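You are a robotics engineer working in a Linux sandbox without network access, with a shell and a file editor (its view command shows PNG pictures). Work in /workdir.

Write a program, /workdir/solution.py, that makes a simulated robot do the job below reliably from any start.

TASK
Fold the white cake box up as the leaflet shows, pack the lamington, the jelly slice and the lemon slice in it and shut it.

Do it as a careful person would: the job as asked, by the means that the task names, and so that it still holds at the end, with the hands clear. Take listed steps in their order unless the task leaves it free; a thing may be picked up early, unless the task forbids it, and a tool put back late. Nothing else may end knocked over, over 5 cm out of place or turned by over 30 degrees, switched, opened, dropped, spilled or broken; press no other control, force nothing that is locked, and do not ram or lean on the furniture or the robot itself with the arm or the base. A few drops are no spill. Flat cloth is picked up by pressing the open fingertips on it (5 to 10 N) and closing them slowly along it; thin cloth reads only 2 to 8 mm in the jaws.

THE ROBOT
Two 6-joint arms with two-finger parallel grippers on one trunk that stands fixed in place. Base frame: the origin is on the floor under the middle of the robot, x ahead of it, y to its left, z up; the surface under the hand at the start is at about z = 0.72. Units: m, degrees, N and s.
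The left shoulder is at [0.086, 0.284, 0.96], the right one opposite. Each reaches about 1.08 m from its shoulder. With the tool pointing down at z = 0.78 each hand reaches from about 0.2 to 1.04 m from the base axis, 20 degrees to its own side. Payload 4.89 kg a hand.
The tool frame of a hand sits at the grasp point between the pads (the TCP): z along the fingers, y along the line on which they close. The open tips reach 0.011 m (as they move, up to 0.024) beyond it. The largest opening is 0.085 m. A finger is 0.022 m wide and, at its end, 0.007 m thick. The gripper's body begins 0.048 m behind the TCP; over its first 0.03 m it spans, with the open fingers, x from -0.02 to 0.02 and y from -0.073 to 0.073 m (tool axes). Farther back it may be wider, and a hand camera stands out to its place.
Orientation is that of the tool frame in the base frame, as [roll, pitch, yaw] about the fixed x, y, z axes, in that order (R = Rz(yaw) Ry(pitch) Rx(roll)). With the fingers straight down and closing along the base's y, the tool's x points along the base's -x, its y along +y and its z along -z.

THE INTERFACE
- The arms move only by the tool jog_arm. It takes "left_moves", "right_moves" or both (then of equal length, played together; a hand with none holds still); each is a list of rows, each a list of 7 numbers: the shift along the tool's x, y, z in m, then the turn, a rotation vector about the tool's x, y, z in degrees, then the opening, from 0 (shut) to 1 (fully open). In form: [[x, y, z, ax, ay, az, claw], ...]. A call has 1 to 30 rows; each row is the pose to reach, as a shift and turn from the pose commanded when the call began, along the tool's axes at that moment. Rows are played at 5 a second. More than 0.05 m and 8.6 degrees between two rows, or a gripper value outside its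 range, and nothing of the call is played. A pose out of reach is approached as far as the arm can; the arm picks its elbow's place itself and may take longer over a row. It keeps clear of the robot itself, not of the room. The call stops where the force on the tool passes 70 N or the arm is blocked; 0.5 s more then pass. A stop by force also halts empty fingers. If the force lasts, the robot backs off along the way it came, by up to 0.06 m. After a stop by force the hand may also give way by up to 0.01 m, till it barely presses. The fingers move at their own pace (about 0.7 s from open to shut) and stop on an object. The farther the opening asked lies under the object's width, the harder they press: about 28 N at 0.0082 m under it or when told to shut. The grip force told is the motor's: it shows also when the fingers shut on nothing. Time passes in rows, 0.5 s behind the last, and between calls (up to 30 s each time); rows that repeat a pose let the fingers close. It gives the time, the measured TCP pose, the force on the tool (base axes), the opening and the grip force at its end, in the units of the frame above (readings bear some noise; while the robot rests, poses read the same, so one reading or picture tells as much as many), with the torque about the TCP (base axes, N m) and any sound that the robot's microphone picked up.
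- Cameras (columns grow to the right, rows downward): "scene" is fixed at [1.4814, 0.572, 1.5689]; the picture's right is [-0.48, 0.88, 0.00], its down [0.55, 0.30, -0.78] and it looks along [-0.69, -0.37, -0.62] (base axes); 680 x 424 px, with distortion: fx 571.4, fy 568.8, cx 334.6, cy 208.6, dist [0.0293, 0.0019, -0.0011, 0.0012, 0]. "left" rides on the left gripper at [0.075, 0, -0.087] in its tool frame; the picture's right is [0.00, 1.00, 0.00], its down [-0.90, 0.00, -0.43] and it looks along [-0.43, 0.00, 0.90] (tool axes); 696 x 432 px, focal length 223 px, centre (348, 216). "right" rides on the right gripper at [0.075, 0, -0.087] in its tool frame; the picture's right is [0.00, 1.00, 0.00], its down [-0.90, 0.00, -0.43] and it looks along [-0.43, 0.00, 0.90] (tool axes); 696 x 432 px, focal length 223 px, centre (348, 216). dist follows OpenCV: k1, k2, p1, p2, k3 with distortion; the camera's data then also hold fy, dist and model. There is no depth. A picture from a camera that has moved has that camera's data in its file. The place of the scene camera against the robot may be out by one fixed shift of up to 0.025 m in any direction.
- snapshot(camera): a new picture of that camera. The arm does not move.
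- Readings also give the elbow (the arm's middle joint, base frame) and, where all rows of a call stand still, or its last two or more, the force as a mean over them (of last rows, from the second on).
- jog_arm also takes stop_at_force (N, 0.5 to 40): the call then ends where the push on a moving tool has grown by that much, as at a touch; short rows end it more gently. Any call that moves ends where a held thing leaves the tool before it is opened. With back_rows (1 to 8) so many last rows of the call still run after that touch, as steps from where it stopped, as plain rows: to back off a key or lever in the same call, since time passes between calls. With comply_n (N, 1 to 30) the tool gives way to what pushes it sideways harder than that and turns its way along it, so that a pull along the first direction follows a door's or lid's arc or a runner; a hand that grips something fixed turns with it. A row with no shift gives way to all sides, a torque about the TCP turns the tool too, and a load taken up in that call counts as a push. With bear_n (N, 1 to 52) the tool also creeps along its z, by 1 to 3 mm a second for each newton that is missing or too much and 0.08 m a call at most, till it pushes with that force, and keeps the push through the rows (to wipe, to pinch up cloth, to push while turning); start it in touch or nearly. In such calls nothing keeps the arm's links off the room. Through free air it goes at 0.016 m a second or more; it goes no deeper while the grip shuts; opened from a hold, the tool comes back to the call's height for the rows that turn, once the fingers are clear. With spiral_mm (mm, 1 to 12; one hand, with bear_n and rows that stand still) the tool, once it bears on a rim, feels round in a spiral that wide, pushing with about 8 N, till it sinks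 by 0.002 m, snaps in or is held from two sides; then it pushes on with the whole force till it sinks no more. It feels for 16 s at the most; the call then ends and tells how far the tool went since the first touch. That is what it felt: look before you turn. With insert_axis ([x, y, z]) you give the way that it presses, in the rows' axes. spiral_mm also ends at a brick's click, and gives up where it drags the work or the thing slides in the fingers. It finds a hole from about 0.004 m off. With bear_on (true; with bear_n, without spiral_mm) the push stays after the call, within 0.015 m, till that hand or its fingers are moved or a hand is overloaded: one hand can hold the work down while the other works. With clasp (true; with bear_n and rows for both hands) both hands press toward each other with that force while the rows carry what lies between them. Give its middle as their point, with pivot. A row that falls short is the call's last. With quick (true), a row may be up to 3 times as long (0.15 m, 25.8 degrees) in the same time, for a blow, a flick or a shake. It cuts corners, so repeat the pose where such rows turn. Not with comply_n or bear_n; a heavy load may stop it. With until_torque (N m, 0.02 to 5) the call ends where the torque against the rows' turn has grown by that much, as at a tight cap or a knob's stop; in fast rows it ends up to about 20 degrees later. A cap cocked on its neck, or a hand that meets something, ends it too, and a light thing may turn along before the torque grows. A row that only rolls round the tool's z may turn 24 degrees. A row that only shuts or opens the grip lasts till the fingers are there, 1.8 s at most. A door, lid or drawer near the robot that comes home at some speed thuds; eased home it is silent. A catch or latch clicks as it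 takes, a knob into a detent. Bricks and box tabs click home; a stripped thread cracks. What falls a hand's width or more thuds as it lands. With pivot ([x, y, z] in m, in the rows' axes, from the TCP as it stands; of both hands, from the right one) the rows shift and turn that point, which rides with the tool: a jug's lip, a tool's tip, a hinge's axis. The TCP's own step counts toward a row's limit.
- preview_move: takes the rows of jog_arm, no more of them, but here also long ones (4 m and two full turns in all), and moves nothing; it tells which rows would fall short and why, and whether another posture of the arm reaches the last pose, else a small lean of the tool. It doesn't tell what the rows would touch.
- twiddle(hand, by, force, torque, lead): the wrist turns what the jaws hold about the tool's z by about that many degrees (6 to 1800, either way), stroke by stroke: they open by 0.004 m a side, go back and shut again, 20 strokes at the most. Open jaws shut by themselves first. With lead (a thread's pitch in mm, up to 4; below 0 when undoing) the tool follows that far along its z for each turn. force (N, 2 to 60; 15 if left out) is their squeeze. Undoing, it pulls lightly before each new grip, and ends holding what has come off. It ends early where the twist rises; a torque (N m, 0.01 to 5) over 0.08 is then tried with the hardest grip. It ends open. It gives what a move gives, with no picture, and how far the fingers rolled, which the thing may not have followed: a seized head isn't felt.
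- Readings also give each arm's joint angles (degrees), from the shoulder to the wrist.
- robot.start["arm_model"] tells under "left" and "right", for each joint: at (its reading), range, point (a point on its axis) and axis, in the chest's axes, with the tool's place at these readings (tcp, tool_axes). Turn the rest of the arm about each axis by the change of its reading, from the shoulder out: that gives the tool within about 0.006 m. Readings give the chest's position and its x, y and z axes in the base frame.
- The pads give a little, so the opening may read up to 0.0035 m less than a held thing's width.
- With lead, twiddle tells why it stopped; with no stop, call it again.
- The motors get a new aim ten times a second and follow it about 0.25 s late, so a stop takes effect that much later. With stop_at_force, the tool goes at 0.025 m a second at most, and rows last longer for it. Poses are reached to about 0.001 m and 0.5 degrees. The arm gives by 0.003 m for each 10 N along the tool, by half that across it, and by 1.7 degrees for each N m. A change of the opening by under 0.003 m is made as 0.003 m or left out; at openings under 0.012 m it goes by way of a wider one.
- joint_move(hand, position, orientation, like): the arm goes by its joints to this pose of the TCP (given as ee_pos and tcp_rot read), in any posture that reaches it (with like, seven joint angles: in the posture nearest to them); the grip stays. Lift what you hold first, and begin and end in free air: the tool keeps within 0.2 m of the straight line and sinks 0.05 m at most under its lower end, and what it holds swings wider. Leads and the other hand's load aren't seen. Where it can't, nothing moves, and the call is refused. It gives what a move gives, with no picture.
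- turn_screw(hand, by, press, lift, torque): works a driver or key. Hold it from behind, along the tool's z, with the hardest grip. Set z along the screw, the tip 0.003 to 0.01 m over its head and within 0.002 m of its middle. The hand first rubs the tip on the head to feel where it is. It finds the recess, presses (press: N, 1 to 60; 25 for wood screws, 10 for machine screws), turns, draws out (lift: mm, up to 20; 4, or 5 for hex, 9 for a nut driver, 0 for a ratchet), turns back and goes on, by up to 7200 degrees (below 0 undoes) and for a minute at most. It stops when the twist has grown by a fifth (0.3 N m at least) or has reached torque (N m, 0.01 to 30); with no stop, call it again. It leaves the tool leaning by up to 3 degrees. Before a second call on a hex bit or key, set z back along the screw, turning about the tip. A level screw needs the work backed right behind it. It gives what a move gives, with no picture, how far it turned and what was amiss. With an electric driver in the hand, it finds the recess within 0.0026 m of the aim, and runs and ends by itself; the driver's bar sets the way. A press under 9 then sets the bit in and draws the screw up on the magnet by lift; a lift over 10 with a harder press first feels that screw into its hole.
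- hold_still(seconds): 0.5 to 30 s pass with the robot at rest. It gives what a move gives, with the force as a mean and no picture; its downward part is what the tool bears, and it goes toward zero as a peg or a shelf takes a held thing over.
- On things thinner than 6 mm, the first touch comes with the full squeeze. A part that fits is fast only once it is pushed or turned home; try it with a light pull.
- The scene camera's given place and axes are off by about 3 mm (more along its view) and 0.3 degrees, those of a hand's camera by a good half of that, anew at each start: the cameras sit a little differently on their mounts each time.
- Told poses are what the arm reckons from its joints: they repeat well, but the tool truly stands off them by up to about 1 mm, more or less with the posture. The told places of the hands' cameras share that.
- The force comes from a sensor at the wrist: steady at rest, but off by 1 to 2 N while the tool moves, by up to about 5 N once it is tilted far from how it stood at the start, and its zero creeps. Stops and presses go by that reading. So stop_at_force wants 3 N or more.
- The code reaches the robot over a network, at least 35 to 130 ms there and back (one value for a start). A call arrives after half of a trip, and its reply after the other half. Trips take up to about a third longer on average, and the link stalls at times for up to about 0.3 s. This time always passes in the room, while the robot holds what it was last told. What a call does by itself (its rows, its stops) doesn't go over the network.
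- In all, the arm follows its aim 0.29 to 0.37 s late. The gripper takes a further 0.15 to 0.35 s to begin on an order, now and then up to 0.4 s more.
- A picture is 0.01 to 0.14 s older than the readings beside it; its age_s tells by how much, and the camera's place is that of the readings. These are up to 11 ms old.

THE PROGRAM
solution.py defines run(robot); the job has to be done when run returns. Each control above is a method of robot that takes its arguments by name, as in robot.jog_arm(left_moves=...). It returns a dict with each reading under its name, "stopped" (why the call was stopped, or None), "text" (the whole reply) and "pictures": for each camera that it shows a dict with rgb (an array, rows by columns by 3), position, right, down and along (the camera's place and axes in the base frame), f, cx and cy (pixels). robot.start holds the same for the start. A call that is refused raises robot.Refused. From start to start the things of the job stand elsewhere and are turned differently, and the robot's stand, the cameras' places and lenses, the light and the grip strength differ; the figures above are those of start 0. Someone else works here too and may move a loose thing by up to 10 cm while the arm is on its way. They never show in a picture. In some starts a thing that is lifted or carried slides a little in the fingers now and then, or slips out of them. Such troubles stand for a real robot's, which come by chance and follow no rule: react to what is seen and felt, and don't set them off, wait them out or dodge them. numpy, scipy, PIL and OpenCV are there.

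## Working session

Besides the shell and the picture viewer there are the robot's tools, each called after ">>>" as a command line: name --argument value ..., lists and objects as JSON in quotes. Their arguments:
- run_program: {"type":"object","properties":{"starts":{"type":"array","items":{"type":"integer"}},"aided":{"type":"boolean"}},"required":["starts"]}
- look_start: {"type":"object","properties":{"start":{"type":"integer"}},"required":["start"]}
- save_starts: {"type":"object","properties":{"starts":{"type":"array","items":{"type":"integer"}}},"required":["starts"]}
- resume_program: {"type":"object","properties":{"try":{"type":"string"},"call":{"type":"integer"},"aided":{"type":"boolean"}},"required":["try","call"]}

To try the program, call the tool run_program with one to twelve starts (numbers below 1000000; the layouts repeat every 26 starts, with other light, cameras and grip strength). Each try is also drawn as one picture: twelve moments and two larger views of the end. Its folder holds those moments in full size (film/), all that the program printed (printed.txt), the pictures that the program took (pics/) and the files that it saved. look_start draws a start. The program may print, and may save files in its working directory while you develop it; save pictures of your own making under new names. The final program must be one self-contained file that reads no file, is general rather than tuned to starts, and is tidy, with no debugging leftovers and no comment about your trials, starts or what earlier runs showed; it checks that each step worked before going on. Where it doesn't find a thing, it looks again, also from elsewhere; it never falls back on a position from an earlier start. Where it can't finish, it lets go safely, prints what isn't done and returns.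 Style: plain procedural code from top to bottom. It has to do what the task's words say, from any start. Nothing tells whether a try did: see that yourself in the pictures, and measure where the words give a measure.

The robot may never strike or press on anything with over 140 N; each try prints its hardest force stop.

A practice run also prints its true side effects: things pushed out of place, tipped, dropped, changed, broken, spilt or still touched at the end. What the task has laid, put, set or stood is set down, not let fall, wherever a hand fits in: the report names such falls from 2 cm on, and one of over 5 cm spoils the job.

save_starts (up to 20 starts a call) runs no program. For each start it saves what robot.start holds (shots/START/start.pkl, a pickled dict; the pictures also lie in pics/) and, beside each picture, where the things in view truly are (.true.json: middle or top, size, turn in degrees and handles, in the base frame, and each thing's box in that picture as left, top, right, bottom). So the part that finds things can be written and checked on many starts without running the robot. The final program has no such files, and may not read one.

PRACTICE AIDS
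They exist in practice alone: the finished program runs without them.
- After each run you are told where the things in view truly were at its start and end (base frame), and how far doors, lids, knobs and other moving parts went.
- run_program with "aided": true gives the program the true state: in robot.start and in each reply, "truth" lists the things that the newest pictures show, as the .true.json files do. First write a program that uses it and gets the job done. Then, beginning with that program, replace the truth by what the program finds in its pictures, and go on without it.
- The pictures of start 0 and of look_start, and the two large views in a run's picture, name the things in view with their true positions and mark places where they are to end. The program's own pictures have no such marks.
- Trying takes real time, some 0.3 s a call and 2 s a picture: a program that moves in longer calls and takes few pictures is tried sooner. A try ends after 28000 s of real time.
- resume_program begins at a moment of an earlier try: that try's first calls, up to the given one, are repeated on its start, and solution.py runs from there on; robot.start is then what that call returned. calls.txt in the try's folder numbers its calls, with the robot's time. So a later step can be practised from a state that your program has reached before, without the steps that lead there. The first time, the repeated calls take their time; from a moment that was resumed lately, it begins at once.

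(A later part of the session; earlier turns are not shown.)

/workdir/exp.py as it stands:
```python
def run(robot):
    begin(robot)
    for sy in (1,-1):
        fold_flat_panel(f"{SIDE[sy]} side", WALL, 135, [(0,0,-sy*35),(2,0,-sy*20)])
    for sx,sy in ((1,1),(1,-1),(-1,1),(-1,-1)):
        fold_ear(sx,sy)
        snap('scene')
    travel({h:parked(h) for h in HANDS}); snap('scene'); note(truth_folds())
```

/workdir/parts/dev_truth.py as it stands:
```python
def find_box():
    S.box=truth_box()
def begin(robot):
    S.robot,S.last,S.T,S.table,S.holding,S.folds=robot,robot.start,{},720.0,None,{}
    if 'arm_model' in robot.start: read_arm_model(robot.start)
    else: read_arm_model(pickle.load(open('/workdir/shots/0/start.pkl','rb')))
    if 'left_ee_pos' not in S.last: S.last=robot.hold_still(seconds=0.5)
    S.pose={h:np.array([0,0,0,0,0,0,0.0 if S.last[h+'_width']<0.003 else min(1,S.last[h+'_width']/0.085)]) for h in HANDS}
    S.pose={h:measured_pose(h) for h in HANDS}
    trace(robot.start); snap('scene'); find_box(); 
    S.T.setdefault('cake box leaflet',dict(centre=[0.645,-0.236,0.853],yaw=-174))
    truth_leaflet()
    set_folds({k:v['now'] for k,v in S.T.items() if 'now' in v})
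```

```bash
cd /workdir && cat mk.sh && wc -l parts/*.py exp.py && cat parts/a_head.py parts/b_arm.py
```

```text
cd /workdir; cat parts/a_head.py parts/b_arm.py parts/c_box.py parts/e_fold.py $(ls parts/f_*.py 2>/dev/null) parts/dev.py parts/dev_truth.py exp.py > solution.py; python3 -m py_compile solution.py; date
  114 parts/a_head.py
  250 parts/b_arm.py
   91 parts/c_box.py
   37 parts/dev.py
   13 parts/dev_truth.py
  174 parts/e_fold.py
    8 exp.py
  687 total
"""Fold the cake box as its leaflet shows, pack the three cakes and shut the lid.

Lengths are in mm and angles in degrees, except where the robot's own metres are converted.
The box frame has its origin on the table under the middle of the box's floor, X toward the
front wall, Y to the left of that and Z up.  A pose of a hand is the 7-vector
[x, y, z, yaw, lean_x, lean_y, grip] in the base frame: the TCP, the bearing of the side that
carries the camera, the lean of the wrist away from the vertical, and the opening (0 to 1).
"""
import itertools
from types import SimpleNamespace

import cv2
import numpy as np
from scipy import ndimage, optimize
from scipy.spatial import cKDTree
from scipy.spatial.transform import Rotation

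HANDS = ("left", "right")
UP = np.array([0.0, 0.0, 1.0])

# The blank.
CARD = 3.0          # thickness
HALF_X = 86.5       # floor, middle to the creases of the front and back walls
HALF_Y = 81.5       # floor, middle to the creases of the sides
WALL = 53.0         # height of the walls
EAR_X = 83.0        # middle of a side to the crease of an ear
TOP = 6.8           # width of the front wall's top
INNER = 50.0        # inner wall without its tabs
LID = 163.0
LID_HALF = 77.0
WING = 44.0
FLAP = 43.0

S = SimpleNamespace()   # what the program knows of the robot and the table


class Failed(Exception):
    """A step that could not be done."""


# ---------------------------------------------------------------- geometry

def sind(angle):
    return np.sin(np.radians(angle))


def cosd(angle):
    return np.cos(np.radians(angle))


def heading(angle):
    """The level unit vector with this bearing."""
    return np.array([cosd(angle), sind(angle), 0.0])


def bearing(vector):
    return np.degrees(np.arctan2(vector[1], vector[0]))


def wrap(angle):
    return (angle + 180.0) % 360.0 - 180.0


def turn_about(axis, angle):
    return Rotation.from_rotvec(np.asarray(axis, float) * angle, degrees=True).as_matrix()


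def to_base(points, place=None):
    """Points of the box frame (or of the frame at place = x, y, yaw) in the base frame."""
    x, y, yaw = S.box if place is None else place
    return np.asarray(points, float) @ turn_about(UP, yaw).T + [x, y, S.table]


def to_box(points, place=None):
    x, y, yaw = S.box if place is None else place
    return (np.asarray(points, float) - [x, y, S.table]) @ turn_about(UP, yaw)


def other(hand):
    return HANDS[1 - HANDS.index(hand)]


def tool_axes(poses):
    """The rotation matrix of the tool for one pose or many."""
    poses = np.asarray(poses, float)
    yaw, lean_x, lean_y = poses[..., 3], poses[..., 4], poses[..., 5]
    zero = np.zeros_like(yaw)
    upright = Rotation.from_euler("xyz", np.stack([zero + 180, zero, yaw], -1), degrees=True)
    lean = Rotation.from_rotvec(np.stack([-lean_y, lean_x, zero], -1), degrees=True)
    return (lean * upright).as_matrix()


def tip_reach(grip):
    """How far the fingertips stand beyond the TCP at this opening."""
    return np.interp(grip, [0, 0.25, 0.5, 0.75, 1], [24, 23.6, 21.6, 17.6, 11])


def pose_at(point, yaw, lean=(0, 0, 0), grip=0.0, part=(0, 0), place=None):
    """The pose that puts the fingertips on a point; point, yaw and lean are in the box frame.

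    part is the spot of the fingertips that is meant, along the tool's x and y from their middle.
    """
    turn = (S.box if place is None else place)[2]
    lean = turn_about(UP, turn) @ np.asarray(lean, float)
    pose = np.array([0, 0, 0, yaw + turn, lean[0], lean[1], grip], float)
    pose[:3] = to_base(point, place) - tool_axes(pose) @ [part[0], part[1], tip_reach(grip)]
    return pose


def raised(pose, height):
    """The same pose with the TCP this high over the table, unless it is higher already."""
    pose = np.array(pose, float)
    pose[2] = max(pose[2], S.table + height)
    return pose


# ---------------------------------------------------------------- the arms' shape

# Spheres (x, y, z, radius) in the tool frame: the fingers shut and open, then the rigid rest.
FINGERS_SHUT = np.array([[0, 2, 12, 12], [0, 4, -6, 13], [0, 15, -25, 18], [0, 28, -45, 21], [0, 42, -65, 22]], float)
FINGERS_OPEN = np.array([[0, 46, 0, 12], [0, 48, -18, 13], [0, 55, -36, 18], [0, 54, -56, 21], [0, 50, -78, 22]], float)
HAND_BODY = np.array([[0, 0, -72, 28], [0, 12, -100, 37], [0, -12, -100, 37], [0, 0, -135, 42], [0, 0, -170, 42],
                      [0, 0, -205, 42], [0, 0, -242, 48], [0, 0, -265, 42], [82, 0, -100, 27], [52, 0, -120, 18]], float)
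FINGER_SPHERES = 2 * len(FINGERS_SHUT)
HAND_SPHERES = FINGER_SPHERES + len(HAND_BODY)


def read_arm_model(start):
    """The link lengths and the shoulder of each arm, from the robot's own model."""
    S.arm = {}
    for hand in HANDS:
        model = start["arm_model"][hand]
        point = 1000 * (np.array(model["point"]) @ np.array(start["chest axes"]) + start["chest position"])
        tcp = 1000 * (np.array(model["tcp"]) @ np.array(start["chest axes"]) + start["chest position"])
        across = np.array(model["axis"][1]) @ np.array(start["chest axes"])
        offsets = (point - point[0]) @ across
        flat = point - np.outer(offsets, across)
        wrist = np.array(model["axis"][5]) @ np.array(start["chest axes"])
        neck = abs((point[6] - point[5]) @ wrist)
        centre = point[5] + wrist * ((point[6] - point[5]) @ wrist)
        S.arm[hand] = SimpleNamespace(
            base=point[0], offsets=offsets, neck=neck, tool=np.linalg.norm(tcp - centre),
            upper=np.linalg.norm(flat[3] - flat[1]), fore=np.linalg.norm(flat[4] - flat[3]))


def arm_spheres(hand, poses):
    """Spheres that cover the arm at each pose, the wrist's roll, and the reach that is left."""
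    arm = S.arm[hand]
    poses = np.atleast_2d(poses)
    axes = tool_axes(poses)
    x, z = axes[:, :, 0], axes[:, :, 2]
    centre = poses[:, :3] - arm.tool * z
    span = centre - arm.base
    radius = np.maximum(np.hypot(span[:, 0], span[:, 1]), 1.2 * abs(arm.offsets[5]))
    swing = np.arctan2(span[:, 1], span[:, 0]) - np.arcsin(arm.offsets[5] / radius)
    ahead = np.stack([np.cos(swing), np.sin(swing), 0 * swing], 1)
    across = np.cross(UP, ahead)
    neck = np.cross(z, across)
    neck /= np.linalg.norm(neck, axis=1, keepdims=True)
    knuckle = centre - arm.neck * neck
    wrist = knuckle + (arm.offsets[4] - arm.offsets[5]) * across
    roll = np.degrees(np.arctan2(np.sum(np.cross(neck, x) * z, 1), -np.sum(neck * x, 1)))
    out, high = np.sum((wrist - arm.base) * ahead, 1), wrist[:, 2] - arm.base[2]
    stretch = np.hypot(out, high)
    rise = np.arctan2(high, out) + np.arccos(np.clip(
        (arm.upper ** 2 + stretch ** 2 - arm.fore ** 2) / (2 * arm.upper * stretch), -1, 1))
    elbow = arm.base + arm.upper * (np.cos(rise)[:, None] * ahead + np.sin(rise)[:, None] * UP)
    grip = poses[:, 6, None, None]
    fingers = FINGERS_SHUT * (1 - grip) + FINGERS_OPEN * grip
    local = np.concatenate([fingers, fingers * [1, -1, 1, 1], np.broadcast_to(HAND_BODY, (len(poses), *HAND_BODY.shape))], 1)
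    centres = [poses[:, None, :3] + np.einsum("nij,nkj->nki", axes, local[:, :, :3])]
    radii = list(local[0, :, 3])
    outward = np.sign(arm.offsets[4] - arm.offsets[5]) * across
    for a, b, count, size in ((centre, knuckle - 20 * neck, 4, 45), (knuckle, wrist + 20 * outward, 5, 45),
                              (wrist, elbow + arm.offsets[3] * across, 9, 46),
                              (elbow + arm.offsets[1] * across, arm.base + arm.offsets[1] * across, 7, 62)):
        share = np.linspace(0, 1, count)[None, :, None]
        centres.append(a[:, None] * (1 - share) + b[:, None] * share)
        radii += [size] * count
    spare = np.minimum(arm.upper + arm.fore - stretch, stretch - 180)
    return SimpleNamespace(centres=np.concatenate(centres, 1), radii=np.array(radii), roll=roll,
                           spare=spare, swing=np.degrees(swing))


def unwound(hand, path):
    """The path with its yaw written so that plain interpolation keeps the wrist's roll in range."""
    path = np.array(path, float, ndmin=2)
    arm = arm_spheres(hand, path)
    path[:, 3] += 360 * np.round((arm.swing + 180 + arm.roll - path[:, 3]) / 360)
    return path


def room_clearance(arm):
    """The least room of an arm from its limits, the table and whatever stands tall on it."""
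    if np.abs(np.diff(arm.roll)).max(initial=0) > 180:
        return -100.0
    room = [4 * (171 - np.abs(arm.roll).max()), arm.spare.min() - 8,
            (arm.centres[:, FINGER_SPHERES:, 2] - arm.radii[FINGER_SPHERES:]).min() - S.table - 10]
    if S.tall is not None:
        distance = S.tall.query(arm.centres, distance_upper_bound=130)[0]
        room.append((distance - arm.radii).min())
    return min(room)


def mutual_clearance(one, two):
    """The least room between two arms; one of them may stand still."""
    distance = np.linalg.norm(one.centres[:, :, None] - two.centres[:, None], axis=3)
    return (distance - one.radii[:, None] - two.radii).min()


def filled(path, step=25.0, turn=12.0):
    """The path with poses put in, so that no two lie farther apart than this."""
    path = np.array(path, float, ndmin=2)
    rows = [path[0]]
    for a, b in zip(path, path[1:]):
        count = int(np.ceil(max(np.linalg.norm(b[:3] - a[:3]) / step, np.linalg.norm(b[3:6] - a[3:6]) / turn, 1)))
        rows += [a + (b - a) * k / count for k in range(1, count + 1)]
    return np.array(rows)


# ---------------------------------------------------------------- moving

def measured_pose(hand):
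    axes = Rotation.from_euler("xyz", S.last[hand + "_tcp_rot"], degrees=True).as_matrix()
    hinge = np.cross(UP, -axes[:, 2])
    tilt = np.degrees(np.arctan2(np.linalg.norm(hinge), -axes[2, 2]))
    hinge /= max(np.linalg.norm(hinge), 1e-9)
    yaw = bearing(turn_about(hinge, -tilt) @ axes[:, 0])
    pose = [*(1000 * np.array(S.last[hand + "_ee_pos"])), yaw, hinge[1] * tilt, -hinge[0] * tilt, S.pose[hand][6]]
    return unwound(hand, pose)[0]


def fingertip(hand, part=(0, 0)):
    """Where the fingertips are, in the box frame."""
    pose = measured_pose(hand)
    return to_box(pose[:3] + tool_axes(pose) @ [part[0], part[1], tip_reach(pose[6])])


def force(hand):
    """The force on the tool, in the axes of the box."""
    return np.array(S.last[hand + "_force"]) @ turn_about(UP, S.box[2])


def play(rows, **options):
    """Play rows of poses, given for one hand or both; tell why the robot stopped, if it did."""
    count = max(len(poses) for poses in rows.values())
    rows = {hand: np.array([*poses, *[poses[-1]] * (count - len(poses))]) for hand, poses in rows.items()}
    calls = int(np.ceil(count / 30))
    for chunk in np.array_split(np.arange(count), calls):
        moves = {}
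        for hand, poses in rows.items():
            axes = tool_axes(S.pose[hand])
            shifts = (poses[chunk, :3] - S.pose[hand][:3]) @ axes / 1000
            turns = Rotation.from_matrix(axes.T @ tool_axes(poses[chunk])).as_rotvec(degrees=True)
            moves[hand + "_moves"] = np.column_stack([shifts, turns, np.clip(poses[chunk, 6], 0, 1)]).tolist()
        S.last = S.robot.jog_arm(**moves, **options)
        trace()
        for hand, poses in rows.items():
            S.pose[hand] = poses[chunk[-1]].copy()
            if S.last["stopped"] or "bear_n" in options:
                S.pose[hand] = measured_pose(hand)
        if S.last["stopped"]:
            return S.last["stopped"]
    return None


def glide_rows(start, goal, speed):
    """Rows from start to goal (for any number of hands) that speed up and slow down gently."""
    need = max(max(np.linalg.norm(goal[hand][:3] - start[hand][:3]) / speed,
                   np.linalg.norm(goal[hand][3:6] - start[hand][3:6]) / 8.0) for hand in goal)
    ramp = np.array([0.2, 0.5, 0.8])
    for count in itertools.count(2):
        pace = np.minimum(np.r_[ramp, np.ones(count)][:count], np.r_[ramp, np.ones(count)][:count][::-1])
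        if pace.sum() >= need:
            break
    share = (np.cumsum(pace) / pace.sum())[:, None]
    return {hand: start[hand] * (1 - share) + goal[hand] * share for hand in goal}


def glide(legs, speed=42.0):
    """Move through free air, in straight legs; each leg gives the goal of one hand or both."""
    hands = [hand for hand in HANDS if any(hand in leg for leg in legs)]
    now = {hand: S.pose[hand] for hand in hands}
    calls = [{hand: [] for hand in hands}]
    for leg in legs:
        goal = {hand: unwound(hand, leg[hand])[0] if hand in leg else now[hand] for hand in hands}
        if all(np.abs(goal[hand] - now[hand]).max() < 0.01 for hand in hands):
            continue
        rows = glide_rows(now, goal, speed)
        if len(calls[-1][hands[0]]) + len(rows[hands[0]]) > 30:
            calls.append({hand: [] for hand in hands})
        for hand in hands:
            calls[-1][hand] += list(rows[hand])
        now = goal
    for rows in calls:
        if hands and rows[hands[0]] and play(rows):
            raise Failed("a hand was stopped on its way: " + S.last["stopped"])


def stroke(hand, path, step=5.0, **options):
    """Follow a path of poses at an even, slow pace."""
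    rows = filled([S.pose[hand], *unwound(hand, path)], step, 7.0)[1:]
    stopped = play({hand: rows}, **options)
    if stopped and "stop_at_force" not in options:
        raise Failed("a hand was stopped at work: " + stopped)
    return stopped


def resync(hands=HANDS):
    """In free air: take over the measured pose where a push has left the commanded one unknown."""
    for hand in hands:
        pose = measured_pose(hand)
        if np.linalg.norm(pose[:3] - S.pose[hand][:3]) > 1.5 or np.linalg.norm(pose[3:6] - S.pose[hand][3:6]) > 0.8:
            S.pose[hand] = pose


def route_clearance(start, legs):
    now, room = dict(start), 100.0
    for leg in legs:
        goal = {**now, **leg}
        count = max(len(filled([now[hand], goal[hand]])) for hand in HANDS)
        arms = [arm_spheres(hand, np.linspace(now[hand], goal[hand], count)) for hand in HANDS]
        room = min(room, mutual_clearance(*arms), *(room_clearance(arm) for arm in arms))
        now = goal
    return room


def parked(hand, height=330.0):
    """A pose high up on the hand's own side, out of the other's way."""
    side = np.sign(S.arm[hand].base[1])
    return unwound(hand, [520, side * 330, S.table + height, 180, 0, 0, S.pose[hand][6]])[0]


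def travel(goals):
    """Bring one hand or both to these poses, over the box and clear of each other and the leaflet."""
    start = {hand: S.pose[hand] for hand in HANDS}
    goals = {hand: unwound(hand, goal)[0] for hand, goal in goals.items()}
    ends = {**start, **goals}
    enough = min(15.0, route_clearance(start, [{}]) - 2, route_clearance(ends, [{}]) - 2)
    best = (-np.inf, None)
    for height in (S.over, S.over + 100, max(S.over + 150, 350)):
        lifted = {hand: raised(start[hand], height) for hand in goals}
        above = {hand: raised(goals[hand], height) for hand in goals}
        routes = [[lifted, above, goals]]
        for a, b in (HANDS, HANDS[::-1]):
            if len(goals) == 2:
                routes.append([lifted, {a: above[a]}, {b: above[b]}, goals])
            if b in goals:
                high = raised(start[a], height)
                routes.append([{a: high, b: lifted[b]}, {a: parked(a, height)}, {b: above[b]},
                               {a: raised(ends[a], height), b: goals[b]}, {a: ends[a]}] if a in goals else
                              [lifted, {b: parked(b, height)}, above, goals])
        for route in routes:
            room = route_clearance(start, route)
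            if room > best[0]:
                best = (room, route)
            if room >= enough:
                break
        if best[0] >= enough:
            break
    if best[0] < min(enough, 0):
        raise Failed("no free way for the hands")
    glide(best[1])
    resync(goals)
```

```bash
cd /workdir && cat parts/c_box.py parts/e_fold.py parts/dev.py parts/dev_truth.py exp.py fake.py mont.py
```

```text
# ---------------------------------------------------------------- the box's shape

SIDE = {1: "left", -1: "right"}
END = {1: "front", -1: "back"}


def both_halves(half):
    return half + [(x, -y) for x, y in half[::-1]]


def blank_panels():
    """Each panel: its parent, a point of its crease, the bearing in which it lies, its outline."""
    rim, roll, hinge = HALF_X + WALL, HALF_X + WALL + TOP, -HALF_X - WALL
    tip, nose = roll + INNER, hinge - LID
    panels = {
        "floor": (None, (0, 0), 0, both_halves([(HALF_X, HALF_Y), (-HALF_X, HALF_Y)])),
        "front wall": ("floor", (HALF_X, 0), 0, both_halves([(rim, HALF_Y), (HALF_X, HALF_Y)])),
        "wall top": ("front wall", (rim, 0), 0, both_halves([(roll, 78), (rim, 78)])),
        "inner wall": ("wall top", (roll, 0), 0, both_halves(
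            [(tip, 27), (tip + 3, 29), (tip + 3, 60), (tip, 62), (tip, 75.5), (roll, 78)])),
        "back wall": ("floor", (-HALF_X, 0), 180, both_halves([(-HALF_X, HALF_Y), (hinge, HALF_Y)])),
        "lid": ("back wall", (hinge, 0), 180, both_halves([(hinge, LID_HALF), (nose, LID_HALF)])),
        "flap": ("lid", (nose, 0), 180, both_halves([(nose, 72), (nose - FLAP, 60)])),
    }
    for sy in SIDE:
        edge = HALF_Y + WALL
        outline = [(EAR_X, HALF_Y), (EAR_X, edge), (-EAR_X, edge), (-EAR_X, HALF_Y)]
        panels[f"{SIDE[sy]} side"] = ("floor", (0, sy * HALF_Y), sy * 90, [(x, sy * y) for x, y in outline])
        outline = [(-145, LID_HALF), (-147, 88), (-158, 101), (-175, 112), (-194, 121), (-277, 121), (-293, LID_HALF)]
        panels[f"{SIDE[sy]} wing"] = ("lid", (-225, sy * LID_HALF), sy * 90, [(x, sy * y) for x, y in outline])
        for sx in END:
            outline = [(EAR_X, 84.5), (142, 84.5), (142, 121.5), (123, 132), (EAR_X, 132)]
            panels[f"{SIDE[sy]} {END[sx]} ear"] = (f"{SIDE[sy]} side", (sx * EAR_X, sy * 108), 90 - sx * 90,
                                                   [(sx * x, sy * y) for x, y in outline])
    return panels


PANELS = blank_panels()


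def panel_frame(name, folds):
    """The turn and shift that take a panel from the flat blank to where these folds put it."""
    parent, crease, outward, _ = PANELS[name]
    if parent is None:
        return np.eye(3), np.zeros(3)
    turn = turn_about(np.cross(heading(outward), UP), folds.get(name, 0.0))
    crease = np.array([*crease, CARD / 2])
    outer, shift = panel_frame(parent, folds)
    return outer @ turn, outer @ (crease - turn @ crease) + shift


def on_panel(name, points, folds, depth=CARD / 2):
    """Points (x, y) of the flat blank, on a folded panel; depth is 0 on its outer face."""
    turn, shift = panel_frame(name, folds)
    points = np.asarray(points, float)
    return np.concatenate([points, np.full((*points.shape[:-1], 1), depth)], -1) @ turn.T + shift


def panel_grid(name, pitch):
    """Points all over a flat panel and along its outline."""
    outline = np.array(PANELS[name][3], float)
    low, high = outline.min(0), outline.max(0)
    grid = np.mgrid[low[0]:high[0]:pitch, low[1]:high[1]:pitch].reshape(2, -1).T
    inside = [cv2.pointPolygonTest(outline.astype(np.float32), (float(x), float(y)), False) >= 0 for x, y in grid]
    rim = [np.linspace(a, b, int(np.linalg.norm(b - a) / pitch) + 2) for a, b in zip(outline, np.roll(outline, -1, 0))]
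    return np.vstack([grid[inside], *rim])


PANEL_GRIDS = {name: panel_grid(name, 9.0) for name in PANELS}


def standing_card(*changes, without=()):
    """A search tree of the card that stands up now, or will after each of these changes of its folds."""
    points = np.vstack([on_panel(name, PANEL_GRIDS[name], {**S.folds, **change})
                        for change in ({}, *changes) for name in PANELS if name not in without])
    points = points[points[:, 2] > 10]
    return cKDTree(to_base(points)) if len(points) else None


def card_clearance(arm, card, first=0):
    if card is None:
        return 100.0
    return (card.query(arm.centres[:, first:], distance_upper_bound=150)[0] - arm.radii[first:]).min()


def set_folds(folds):
    """Note how the creases stand, and so how high the hands must travel."""
    S.folds.update(folds)
    S.over = 75 + max(40, *(on_panel(name, PANELS[name][3], S.folds)[:, 2].max() for name in PANELS))


# ---------------------------------------------------------------- one hand holds, the other works

def hold_choices(spots):
    """Ways to press on one of these spots of the card, each with its cost."""
    leans = [(0, way) for way in range(0, 180, 45)] + [(lean, way) for lean in (12, 22, 32) for way in range(0, 360, 45)]
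    return [(cost + 0.15 * lean, pose_at((x, y, CARD + 0.2 * lean), way + flip, lean * heading(way)))
            for cost, x, y in spots for lean, way in leans for flip in (0, 180)]


def choose_hands(jobs, spots, card):
    """Pick the job (cost, style, path), its hand, and a hold for the other hand, for the most room."""
    best = (-np.inf, None)
    holds = hold_choices(spots)
    for worker in HANDS:
        holder = other(worker)
        good_holds = []
        for cost, pose in holds:
            arm = arm_spheres(holder, [pose, raised(pose, 90)])
            room = min(room_clearance(arm), card_clearance(arm, card) + 10)
            if room > 3:
                arm.centres = arm.centres[:1]
                good_holds.append((cost, pose, arm, room))
        good_holds.sort(key=lambda hold: hold[0] - min(hold[3], 25))
        for job_cost, style, path in jobs:
            key_poses = filled([raised(path[0], S.over), *path], 40, 30)
            arm = arm_spheres(worker, key_poses[np.linspace(0, len(key_poses) - 1, min(len(key_poses), 14)).astype(int)])
            own_room = min(room_clearance(arm), 25)
            for hold_cost, pose, held, held_room in good_holds:
                if min(own_room, held_room) - job_cost - hold_cost > best[0]:
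                    room = min(own_room, held_room, mutual_clearance(arm, held))
                    if room > 0 and room - job_cost - hold_cost > best[0]:
                        best = (room - job_cost - hold_cost, (worker, style, path, pose))
    if best[1] is None:
        raise Failed("the hands have no room at the box")
    note("choice", round(best[0]), best[1][0], best[1][1], "hold", to_box(best[1][3][:3]).round(), (best[1][3][3] - S.box[2]).round(), best[1][3][4:6].round())
    return best[1]


def press(hand, pose, push):
    """From just over the card, come down on it at this pose and keep bearing on it."""
    stroke(hand, [pose + [0, 0, 5, 0, 0, 0, 0]])
    if not stroke(hand, [pose - [0, 0, 6, 0, 0, 0, 0]], step=2.0, stop_at_force=4):
        raise Failed("the holding hand found no card")
    down = tool_axes(S.pose[hand]).T @ -UP
    play({hand: [S.pose[hand]] * 4}, bear_n=push, bear_on=True, insert_axis=down.tolist())
    S.holding = hand


def let_go():
    """Lift the holding hand off the card."""
    if S.holding:
        hand, S.holding = S.holding, None
        stroke(hand, [S.pose[hand] + [0, 0, rise, 0, 0, 0, 0] for rise in (10, 16, 30)], step=8.0)
        S.pose[hand] = measured_pose(hand)


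def set_up(jobs, spots, card, push):
    """Bring the hands to a job, with one of them holding the card down; give the other and its style."""
    worker, style, path, hold = choose_hands(jobs(), spots, card)
    holder = other(worker)
    travel({holder: hold + [0, 0, 20, 0, 0, 0, 0], worker: raised(path[0], S.over)})
    press(holder, hold, push)
    find_box()
    return worker, style


def leading_part(skew):
    """The spot of the shut fingertips that leads when they push toward the bearing 180 - skew from the tool's x."""
    return (11 * abs(cosd(skew)) + 7 * abs(sind(skew))) * np.array([-cosd(skew), -sind(skew)])


def across_crease(crease, outward, points, skew, lean=0.0):
    """Poses for the fingertips' leading edge at points (distance out from a crease, height)."""
    out = heading(outward)
    return [pose_at(np.array([*crease, 0.0]) + distance * out + height * UP, outward + skew, lean * out,
                    part=leading_part(skew)) for distance, height in points]


def lift_edge(hand, crease, outward, width, skew, angle=30.0, squeeze=17.0):
    """Press on the cut edge of a flat panel and lift it by friction, till its crease takes a set."""
    def poses(*points):
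        return across_crease(crease, outward, points, skew)

    glide([{hand: poses((width + 6, 9))[0]}])
    if not stroke(hand, poses((width + 6, -5)), step=2.0, stop_at_force=3):
        raise Failed("no table under the lifting hand")
    low = fingertip(hand)[2] + 0.4
    rest = force(hand) @ heading(outward)
    reach = width - 1.5
    for _ in range(4):
        stroke(hand, poses((reach, low)) * 2, step=2.5)
        missing = squeeze - (force(hand) @ heading(outward) - rest)
        if abs(missing) < 2.0:
            break
        reach -= np.clip(missing / 3.3, -3, 3.5)
    note("  edge", reach - width, force(hand))
    arc = [(reach - (width - 2) * (1 - cosd(a)), low + width * sind(a)) for a in np.linspace(0, angle, 7)]
    stroke(hand, poses(*arc), step=3.0)
    held = force(hand) @ heading(outward) - rest > 5.0
    note("  lifted", held, force(hand), truth_folds())
    stroke(hand, poses((arc[-1][0] + 7, arc[-1][1] + 1), (width + 7, 14), (width + 7, low + 1.0)))
    return held


def push_points(width, angle):
    """The way of a fingertip that takes a panel under its lifted edge and pushes it over to this angle."""
    rise = [(width * cosd(a) + 1.5 * sind(a) - np.interp(a, [10, 35, 60], [2.0, 2.5, 1.0]),
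             max(1.5, 1.5 + width * sind(a) - np.interp(a, [10, 30], [9, 13]))) for a in (10, 20, 30, 40, 50, 60, 75)]
    radius = width - 11
    over = [(radius * cosd(a) + 1.5 * sind(a), 1.5 + radius * sind(a) - 1.5 * cosd(a))
            for a in np.linspace(90, angle, int((angle - 90) / 12) + 2)]
    return [(width + 7, 1.5), *rise, *over]


def push_path(crease, outward, width, angle, skew, lean):
    points = push_points(width, angle)
    leans = np.minimum(np.arange(len(points)) * 3.0, lean)
    return [across_crease(crease, outward, [point], skew, tilt)[0] for point, tilt in zip(points, leans)]


SKEWS = ((0, 0), (6, 20), (6, -20), (3, 180), (9, 160), (9, -160))


def fold_flat_panel(name, width, angle, spots):
    """Raise a panel that lies on the table and bend it past upright, so that it stays standing."""
    _, crease, outward, _ = PANELS[name]

    def jobs():
        return [(cost + 0.1 * abs(lean - 10), (skew, lean), push_path(crease, outward, width, angle, skew, lean))
                for cost, skew in SKEWS for lean in (0, 10, 20)]

    hand, (skew, lean) = set_up(jobs, spots, standing_card({name: 90}, {name: angle}), 35)
    for _ in range(3):
        if lift_edge(hand, crease, outward, width, skew):
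            break
    path = push_path(crease, outward, width, angle, skew, lean)
    stroke(hand, path)
    note("  pushed", force(hand), truth_folds())
    stroke(hand, [*path[:7:-1], *across_crease(crease, outward, [(width * 0.6 + 8, width - 8), (width * 0.6 + 8, width + 20)], skew, lean)], step=12.0)
    let_go()
    set_folds({name: angle / 2})
    note(name, truth_folds())


def ear_path(sx, sy, angle, yaw, lean):
    """The fingertip's way round the crease of an ear, from outside till the ear lies at this angle."""
    stand = S.folds[f"{SIDE[sy]} side"]
    centre = np.array([sx * EAR_X, sy * (HALF_Y + 33 / np.tan(np.radians(stand))), 33.0])
    points = [centre + [sx * (38 * cosd(a) + 13 * sind(a)), sy * (13 * cosd(a) - 38 * sind(a)), 0]
              for a in np.linspace(-25, angle, 13)]
    return [pose_at(point, yaw, lean) for point in points]


def fold_ear(sx, sy, angle=150):
    name = f"{SIDE[sy]} {END[sx]} ear"

    def jobs():
        leans = [(0, np.zeros(3)), (1, 10 * heading(sy * 90)), (2, 10 * heading(90 - sx * 90))]
        return [(cost, (yaw, lean), ear_path(sx, sy, angle, yaw, lean)) for yaw in range(0, 360, 45) for cost, lean in leans]

    spots = [(0, -sx * 30, -sy * 30), (0, -sx * 40, 0), (0, 0, -sy * 35)]
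    hand, style = set_up(jobs, spots, standing_card({name: 90}), 15)
    path = ear_path(sx, sy, angle, *style)
    glide([{hand: path[0]}])
    stroke(hand, path[:8], step=7.0)
    note("  ear mid", force(hand), truth_folds())
    stroke(hand, path[8:], step=7.0)
    note("  ear", force(hand), truth_folds())
    stroke(hand, [path[-2], path[-3], raised(path[-4], 110)], step=10.0)
    let_go()
    set_folds({name: angle / 2})
    note(name, truth_folds())


# ---------------------------------------------------------------- dev only
import pickle, time
np.set_printoptions(precision=1, suppress=True, linewidth=200)
def note(*a):
    print(f"{S.last['time_s']:.0f}", *[round(x,1) if isinstance(x,float) else x for x in a])
def short(n):
    n=n.replace('white cake box','').strip().replace('lid wing','wing').replace('lid flap','flap') or 'box'
    return n.replace('left','@').replace('right','left').replace('@','right')
def trace(r=None):
    r=r or S.last
    for t in r.get('truth',[]): S.T[short(t['name'])]=dict(t,time=r.get('time_s'))
    S.fresh={short(t['name']) for t in r.get('truth',[])}
    extra=[l[:100] for l in r['text'].split('\n') if not l.startswith(('left_','right_','chest','time_s','left joints','right joints','truth','stops so far')) and 'as much as was asked' not in l]
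    if extra and 'left_ee_pos' in r: print('   >>',extra)
def truth_folds():
    ab=lambda k:''.join(w[0] for w in k.split()).upper() if ' ' in k else k
    return ' '.join(f"{ab(k)}={v['now']:.0f}{'' if k in S.fresh else '?'}" for k,v in sorted(S.T.items()) if 'now' in v and abs(v['now'])>1.5)
def snap(c,name=None):
    r=S.robot.snapshot(camera=c); trace(r)
    if name: pickle.dump(r,open(name+'.pkl','wb'))
    return r['pictures'][c]
def truth_box():
    b=S.T['box']; c=1000*np.array(b['centre'][:2]); yaw=b['yaw']-90
    P,Q=[[0,0]],[c]
    for n in PANELS:
        if n in S.fresh and n in S.T and PANELS[n][0]=='floor':
            P.append(PANELS[n][1]); Q.append(1000*np.array(S.T[n]['pivot'][:2]))
    P,Q=np.array(P,float),np.array(Q)
    f=lambda v:np.r_[(P@turn_about(UP,v[2])[:2,:2].T+v[:2]-Q).ravel(),(v[2]-yaw)*1.0]
    return optimize.least_squares(f,[*c,yaw]).x
def truth_leaflet():
    t=S.T.get('cake box leaflet')
    if not t: S.tall=None; return
    n=heading(t['yaw']-90); u=np.cross(UP,n); c=1000*np.array([*t['centre'][:2],0.72])
    S.tall=cKDTree([c+u*a+n*(96-134*s)+UP*265*s for a in np.linspace(-210,210,29) for s in np.linspace(0,1,21)])
def find_box():
    S.box=truth_box()
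def begin(robot):
    S.robot,S.last,S.T,S.table,S.holding,S.folds=robot,robot.start,{},720.0,None,{}
    if 'arm_model' in robot.start: read_arm_model(robot.start)
    else: read_arm_model(pickle.load(open('/workdir/shots/0/start.pkl','rb')))
    if 'left_ee_pos' not in S.last: S.last=robot.hold_still(seconds=0.5)
    S.pose={h:np.array([0,0,0,0,0,0,0.0 if S.last[h+'_width']<0.003 else min(1,S.last[h+'_width']/0.085)]) for h in HANDS}
    S.pose={h:measured_pose(h) for h in HANDS}
    trace(robot.start); snap('scene'); find_box(); 
    S.T.setdefault('cake box leaflet',dict(centre=[0.645,-0.236,0.853],yaw=-174))
    truth_leaflet()
    set_folds({k:v['now'] for k,v in S.T.items() if 'now' in v})
def run(robot):
    begin(robot)
    for sy in (1,-1):
        fold_flat_panel(f"{SIDE[sy]} side", WALL, 135, [(0,0,-sy*35),(2,0,-sy*20)])
    for sx,sy in ((1,1),(1,-1),(-1,1),(-1,-1)):
        fold_ear(sx,sy)
        snap('scene')
    travel({h:parked(h) for h in HANDS}); snap('scene'); note(truth_folds())
# dry run of solution.py against a perfect kinematic robot (no contacts)
import pickle,json,sys,time,numpy as np,importlib.util
from scipy.spatial.transform import Rotation as R
class Robot:
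    Refused=Exception
    def __init__(s,n):
        s.start=pickle.load(open(f'shots/{n}/start.pkl','rb')); T={}
        for c in ('scene','left','right'):
            for t in json.load(open(f'shots/{n}/pics/000_{c}.true.json'))['things']: T[t['name']]=t
        s.start['truth']=list(T.values()); s.r=dict(s.start); s.r['text']='time_s'; s.calls=0
    def jog_arm(s,**k):
        s.calls+=1
        for h in ('left','right'):
            if h+'_moves' in k:
                rows=np.array(k[h+'_moves']); assert len(rows)<=30
                d=np.diff(np.vstack([np.zeros(7),rows]),axis=0); assert np.linalg.norm(d[:,:3],axis=1).max()<0.05,d
                q=R.from_rotvec(np.vstack([np.zeros(3),rows[:,3:6]]),degrees=True); assert np.degrees((q[:-1].inv()*q[1:]).magnitude()).max()<8.6
                A=R.from_euler('xyz',s.r[h+'_tcp_rot'],degrees=True); row=rows[-1].copy()
                if 'stop_at_force' in k: row[:3]*=0.6
                s.r[h+'_ee_pos']=list(np.array(s.r[h+'_ee_pos'])+A.apply(row[:3])); s.r[h+'_tcp_rot']=list((A*R.from_rotvec(row[3:6],degrees=True)).as_euler('xyz',degrees=True)); s.r[h+'_width']=row[6]*0.085
        s.r['time_s']+=0.5+0.2*len(rows); s.r['stopped']='touch' if 'stop_at_force' in k else None
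        return dict(s.r)
    def snapshot(s,camera): return dict(s.r)
    def hold_still(s,seconds): s.r['time_s']+=seconds; return dict(s.r)
if __name__=='__main__':
    spec=importlib.util.spec_from_file_location('sol','solution.py'); m=importlib.util.module_from_spec(spec); spec.loader.exec_module(m)
    for n in sys.argv[1:]:
        t=time.time(); r=Robot(n); m.run(r); print('start',n,'calls',r.calls,'sim',r.r['time_s'],'cpu',time.time()-t)
import sys,glob
from PIL import Image, ImageDraw
d=sys.argv[1]
if not '/' in d: d=sorted(glob.glob(f'runs/{d}*'))[-1] if d!='last' else sorted(glob.glob('runs/*'))[-1]
fs=[f for f in sorted(glob.glob(d+'/pics/*.png')) if not f.split('/')[-1].startswith('000')]
if len(sys.argv)>2 and sys.argv[2]!='all':
    fs=eval('fs['+sys.argv[2]+']') if ':' in sys.argv[2] else [fs[int(i)] for i in sys.argv[2].split(',')]
sc=float(sys.argv[3]) if len(sys.argv)>3 else (1 if len(fs)<=4 else 0.72)
nc=2 if len(fs)<=4 else 3 if sc>0.55 else 4
w,h=int(696*sc),int(432*sc)
W=Image.new('RGB',(w*min(nc,len(fs)),h*((len(fs)+nc-1)//nc)))
for k,f in enumerate(fs):
    im=Image.open(f).convert('RGB').resize((w,h),Image.LANCZOS); ImageDraw.Draw(im).text((4,4),f.split('/')[-1],fill=(0,255,0))
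    W.paste(im,((k%nc)*w,(k//nc)*h))
W.save('tmp/m.png'); print(d,len(fs))
```

>>> run_program --starts '[0]' --aided true

```text
start 0: the program ran to its end; ended at 216 s after 91 calls; force stops 0; side effects: none; picture: runs/012_start0/film.png
truly, at the start (base frame, m): white cake box middle [0.63, 0.129, 0.721], turned 111.0 degrees; lamington middle [0.946, 0.124, 0.743], turned 146.0 degrees; white cake box inside top [0.628, 0.129, 0.723], turned 111.0 degrees; jelly slice middle [0.9, 0.065, 0.742], turned 139.0 degrees; lemon slice middle [0.854, 0.006, 0.742], turned 144.0 degrees; cake box leaflet middle [0.645, -0.236, 0.853], turned -174.0 degrees; white cake box right front ear middle [0.697, 0.27, 0.721], turned to -0.0 degrees (shut 90.0, open 0.0); white cake box right side middle [0.592, 0.231, 0.721], turned to -0.0 degrees (shut 90.0, open 0.0); white cake box left back ear middle [0.563, -0.011, 0.721], turned to 0.0 degrees (shut 90.0, open 0.0); white cake box left lid wing middle [0.454, -0.041, 0.721], turned to 0.0 degrees (shut 90.0, open 0.0); white cake box right back ear middle [0.487, 0.191, 0.721], turned to 0.0 degrees (shut 90.0, open 0.0); white cake box left side middle [0.668, 0.028, 0.721], turned to -0.0 degrees (shut 90.0, open 0.0); white cake box lid middle [0.423, 0.051, 0.721], turned to 0.0 degrees (shut 90.0, open 0.0); white cake box front wall middle [0.736, 0.169, 0.721], turned to -0.0 degrees (shut 90.0, open 0.0); white cake box back wall middle [0.524, 0.089, 0.721], turned to -0.0 degrees (shut 90.0, open 0.0); white cake box wall top middle [0.764, 0.18, 0.721], turned to -0.0 degrees (shut 90.0, open 0.0)
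truly, at the end (base frame, m): white cake box middle [0.633, 0.13, 0.722], turned 111.0 degrees; lamington middle [0.946, 0.124, 0.743], turned 146.0 degrees; white cake box inside top [0.632, 0.129, 0.723], turned 111.0 degrees; jelly slice middle [0.9, 0.065, 0.742], turned 139.0 degrees; lemon slice middle [0.854, 0.006, 0.742], turned 144.0 degrees; cake box leaflet middle [0.645, -0.236, 0.853], turned -174.0 degrees; white cake box right side middle [0.6, 0.219, 0.744], turned to 59.4 degrees (shut 90.0, open 0.0); white cake box right back ear middle [0.524, 0.164, 0.759], turned to 75.6 degrees (shut 90.0, open 0.0); white cake box right front ear middle [0.693, 0.228, 0.759], turned to 76.4 degrees (shut 90.0, open 0.0); white cake box right lid wing middle [0.389, 0.142, 0.722], turned to 0.0 degrees (shut 90.0, open 0.0); white cake box back wall middle [0.527, 0.09, 0.722], turned to 0.0 degrees (shut 90.0, open 0.0); white cake box left back ear middle [0.573, 0.033, 0.759], turned to 75.9 degrees (shut 90.0, open 0.0); white cake box front wall middle [0.739, 0.17, 0.722], turned to 0.0 degrees (shut 90.0, open 0.0); white cake box left front ear middle [0.742, 0.097, 0.759], turned to 76.4 degrees (shut 90.0, open 0.0); white cake box wall top middle [0.767, 0.181, 0.722], turned to -0.0 degrees (shut 90.0, open 0.0); white cake box lid middle [0.426, 0.052, 0.722], turned to -0.0 degrees (shut 90.0, open 0.0)
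truly, parts that move: white cake box right front ear turns from 90 (shut) to 0 (open) degrees: -0 at the start, -0 to 150 on the way, 76.4 at the end; white cake box right side turns from 90 (shut) to 0 (open) degrees: -0 at the start, -0 to 132.4 on the way, 59.4 at the end; white cake box left back ear turns from 90 (shut) to 0 (open) degrees: 0 at the start, 0 to 148.9 on the way, 75.9 at the end; white cake box left lid wing turns from 90 (shut) to 0 (open) degrees: 0 at the start, 0 to 0 on the way, 0 at the end; white cake box right back ear turns from 90 (shut) to 0 (open) degrees: 0 at the start, 0 to 147.8 on the way, 75.6 at the end; white cake box left side turns from 90 (shut) to 0 (open) degrees: -0 at the start, -0 to 133.2 on the way, 60.7 at the end; white cake box lid turns from 90 (shut) to 0 (open) degrees: 0 at the start, 0 to 0 on the way, -0 at the end; white cake box front wall turns from 90 (shut) to 0 (open) degrees: -0 at the start, -0 to -0 on the way, 0 at the end
0 choice 25 left (0, 10) hold [ -0. -35.  27.] 180.0 [0. 0.]
17   edge -5.9 [-0.5 16.9  3.5]
20   lifted False [-0.8  0.3 -0.5] 
29   edge -6.5 [-1.5 16.7  3.9]
32   lifted True [-1.2 16.6  3.2] LS=30
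42   pushed [0.7 3.3 1.1] LS=132
46 left side LS=67
46 choice 22 right (0, 0) hold [ 4. 39. 29.] 45.0 [ 5. 11.]
64   edge -6.9 [ -0.5 -16.1   0.9]
68   lifted False [0.2 0.7 0. ] LS=67 RS=6
78   edge -6.6 [ -0.1 -15.7   1.4]
81   lifted True [-0.5 -8.1 -0.4] LS=67 RS=36
89   pushed [ 0.6 -3.2  2.2] LS=67 RS=133
94 right side LS=67 RS=68
94 choice 25 left (0, array([0., 0., 0.])) hold [-30. -30.  27.] 180.0 [0. 0.]
110   ear mid [1.  1.1 0. ] LFE=75 LS=89 RS=68
113   ear [ 0.1 -0.   0.3] LFE=150 LS=61 RS=68
117 left front ear LFE=76 LS=61 RS=68
117 choice 24 right (45, array([  0., -10.,   0.])) hold [-30.  30.  27.] 180.0 [0. 0.]
142   ear mid [ 1.8 -0.1  1.4] LFE=76 LS=61 RFE=78 RS=88
145   ear [0.9 0.9 0.5] LFE=76 LS=61 RFE=150 RS=60
149 right front ear LFE=76 LS=61 RFE=76 RS=60
149 choice 24 left (0, array([ 0., 10.,  0.])) hold [ 30. -30.  27.] 45.0 [0. 0.]
168   ear mid [-2.   1.4 -0.2] LBE=72 LFE=76 LS=86 RFE=76 RS=60
171   ear [-1.6 -0.7 -0.2] LBE=148 LFE=76 LS=60 RFE=76 RS=60
175 left back ear LBE=76 LFE=76 LS=59 RFE=76 RS=60
175 choice 25 right (135, array([0., 0., 0.])) hold [30. 30. 27.] 45.0 [0. 0.]
203   ear mid [-1.1 -1.3  0.7] LBE=76 LFE=76 LS=59 RBE=77 RFE=76 RS=90
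206   ear [-0.9  1.   0.8] LBE=76 LFE=76 LS=59 RBE=149 RFE=76 RS=62
210 right back ear LBE=76 LFE=76 LS=59 RBE=76 RFE=76 RS=61
216 LBE=76 LFE=76 LS=59 RBE=76 RFE=76 RS=61?
```

```bash
cd /workdir && python3 mont.py last && cat runs/012_start0/calls.txt | head -40 && ls runs/012_start0/film
```

```text
runs/012_start0 6
1 0.1 s snapshot
2 4.2 s jog_arm
3 5.5 s jog_arm
4 7.1 s jog_arm
5 8.6 s jog_arm
6 11.0 s jog_arm
7 12.9 s jog_arm
8 14.5 s jog_arm
9 15.7 s jog_arm
10 16.8 s jog_arm
11 20.0 s jog_arm
12 22.6 s jog_arm
13 23.6 s jog_arm
14 25.5 s jog_arm
15 26.9 s jog_arm
16 28.2 s jog_arm
17 29.2 s jog_arm
18 32.4 s jog_arm
19 35.7 s jog_arm
20 41.7 s jog_arm
21 44.8 s jog_arm
22 46.4 s jog_arm
23 52.4 s jog_arm
24 53.7 s jog_arm
25 55.4 s jog_arm
26 56.8 s jog_arm
27 58.6 s jog_arm
28 60.6 s jog_arm
29 62.0 s jog_arm
30 63.3 s jog_arm
31 64.3 s jog_arm
32 68.3 s jog_arm
33 70.8 s jog_arm
34 71.8 s jog_arm
35 73.6 s jog_arm
36 75.2 s jog_arm
37 76.5 s jog_arm
38 77.5 s jog_arm
39 80.7 s jog_arm
40 83.2 s jog_arm
00_0s.png
01_11s.png
02_28s.png
03_52s.png
04_71s.png
05_89s.png
06_107s.png
07_125s.png
08_149s.png
09_175s.png
10_209s.png
11_216s.png
```

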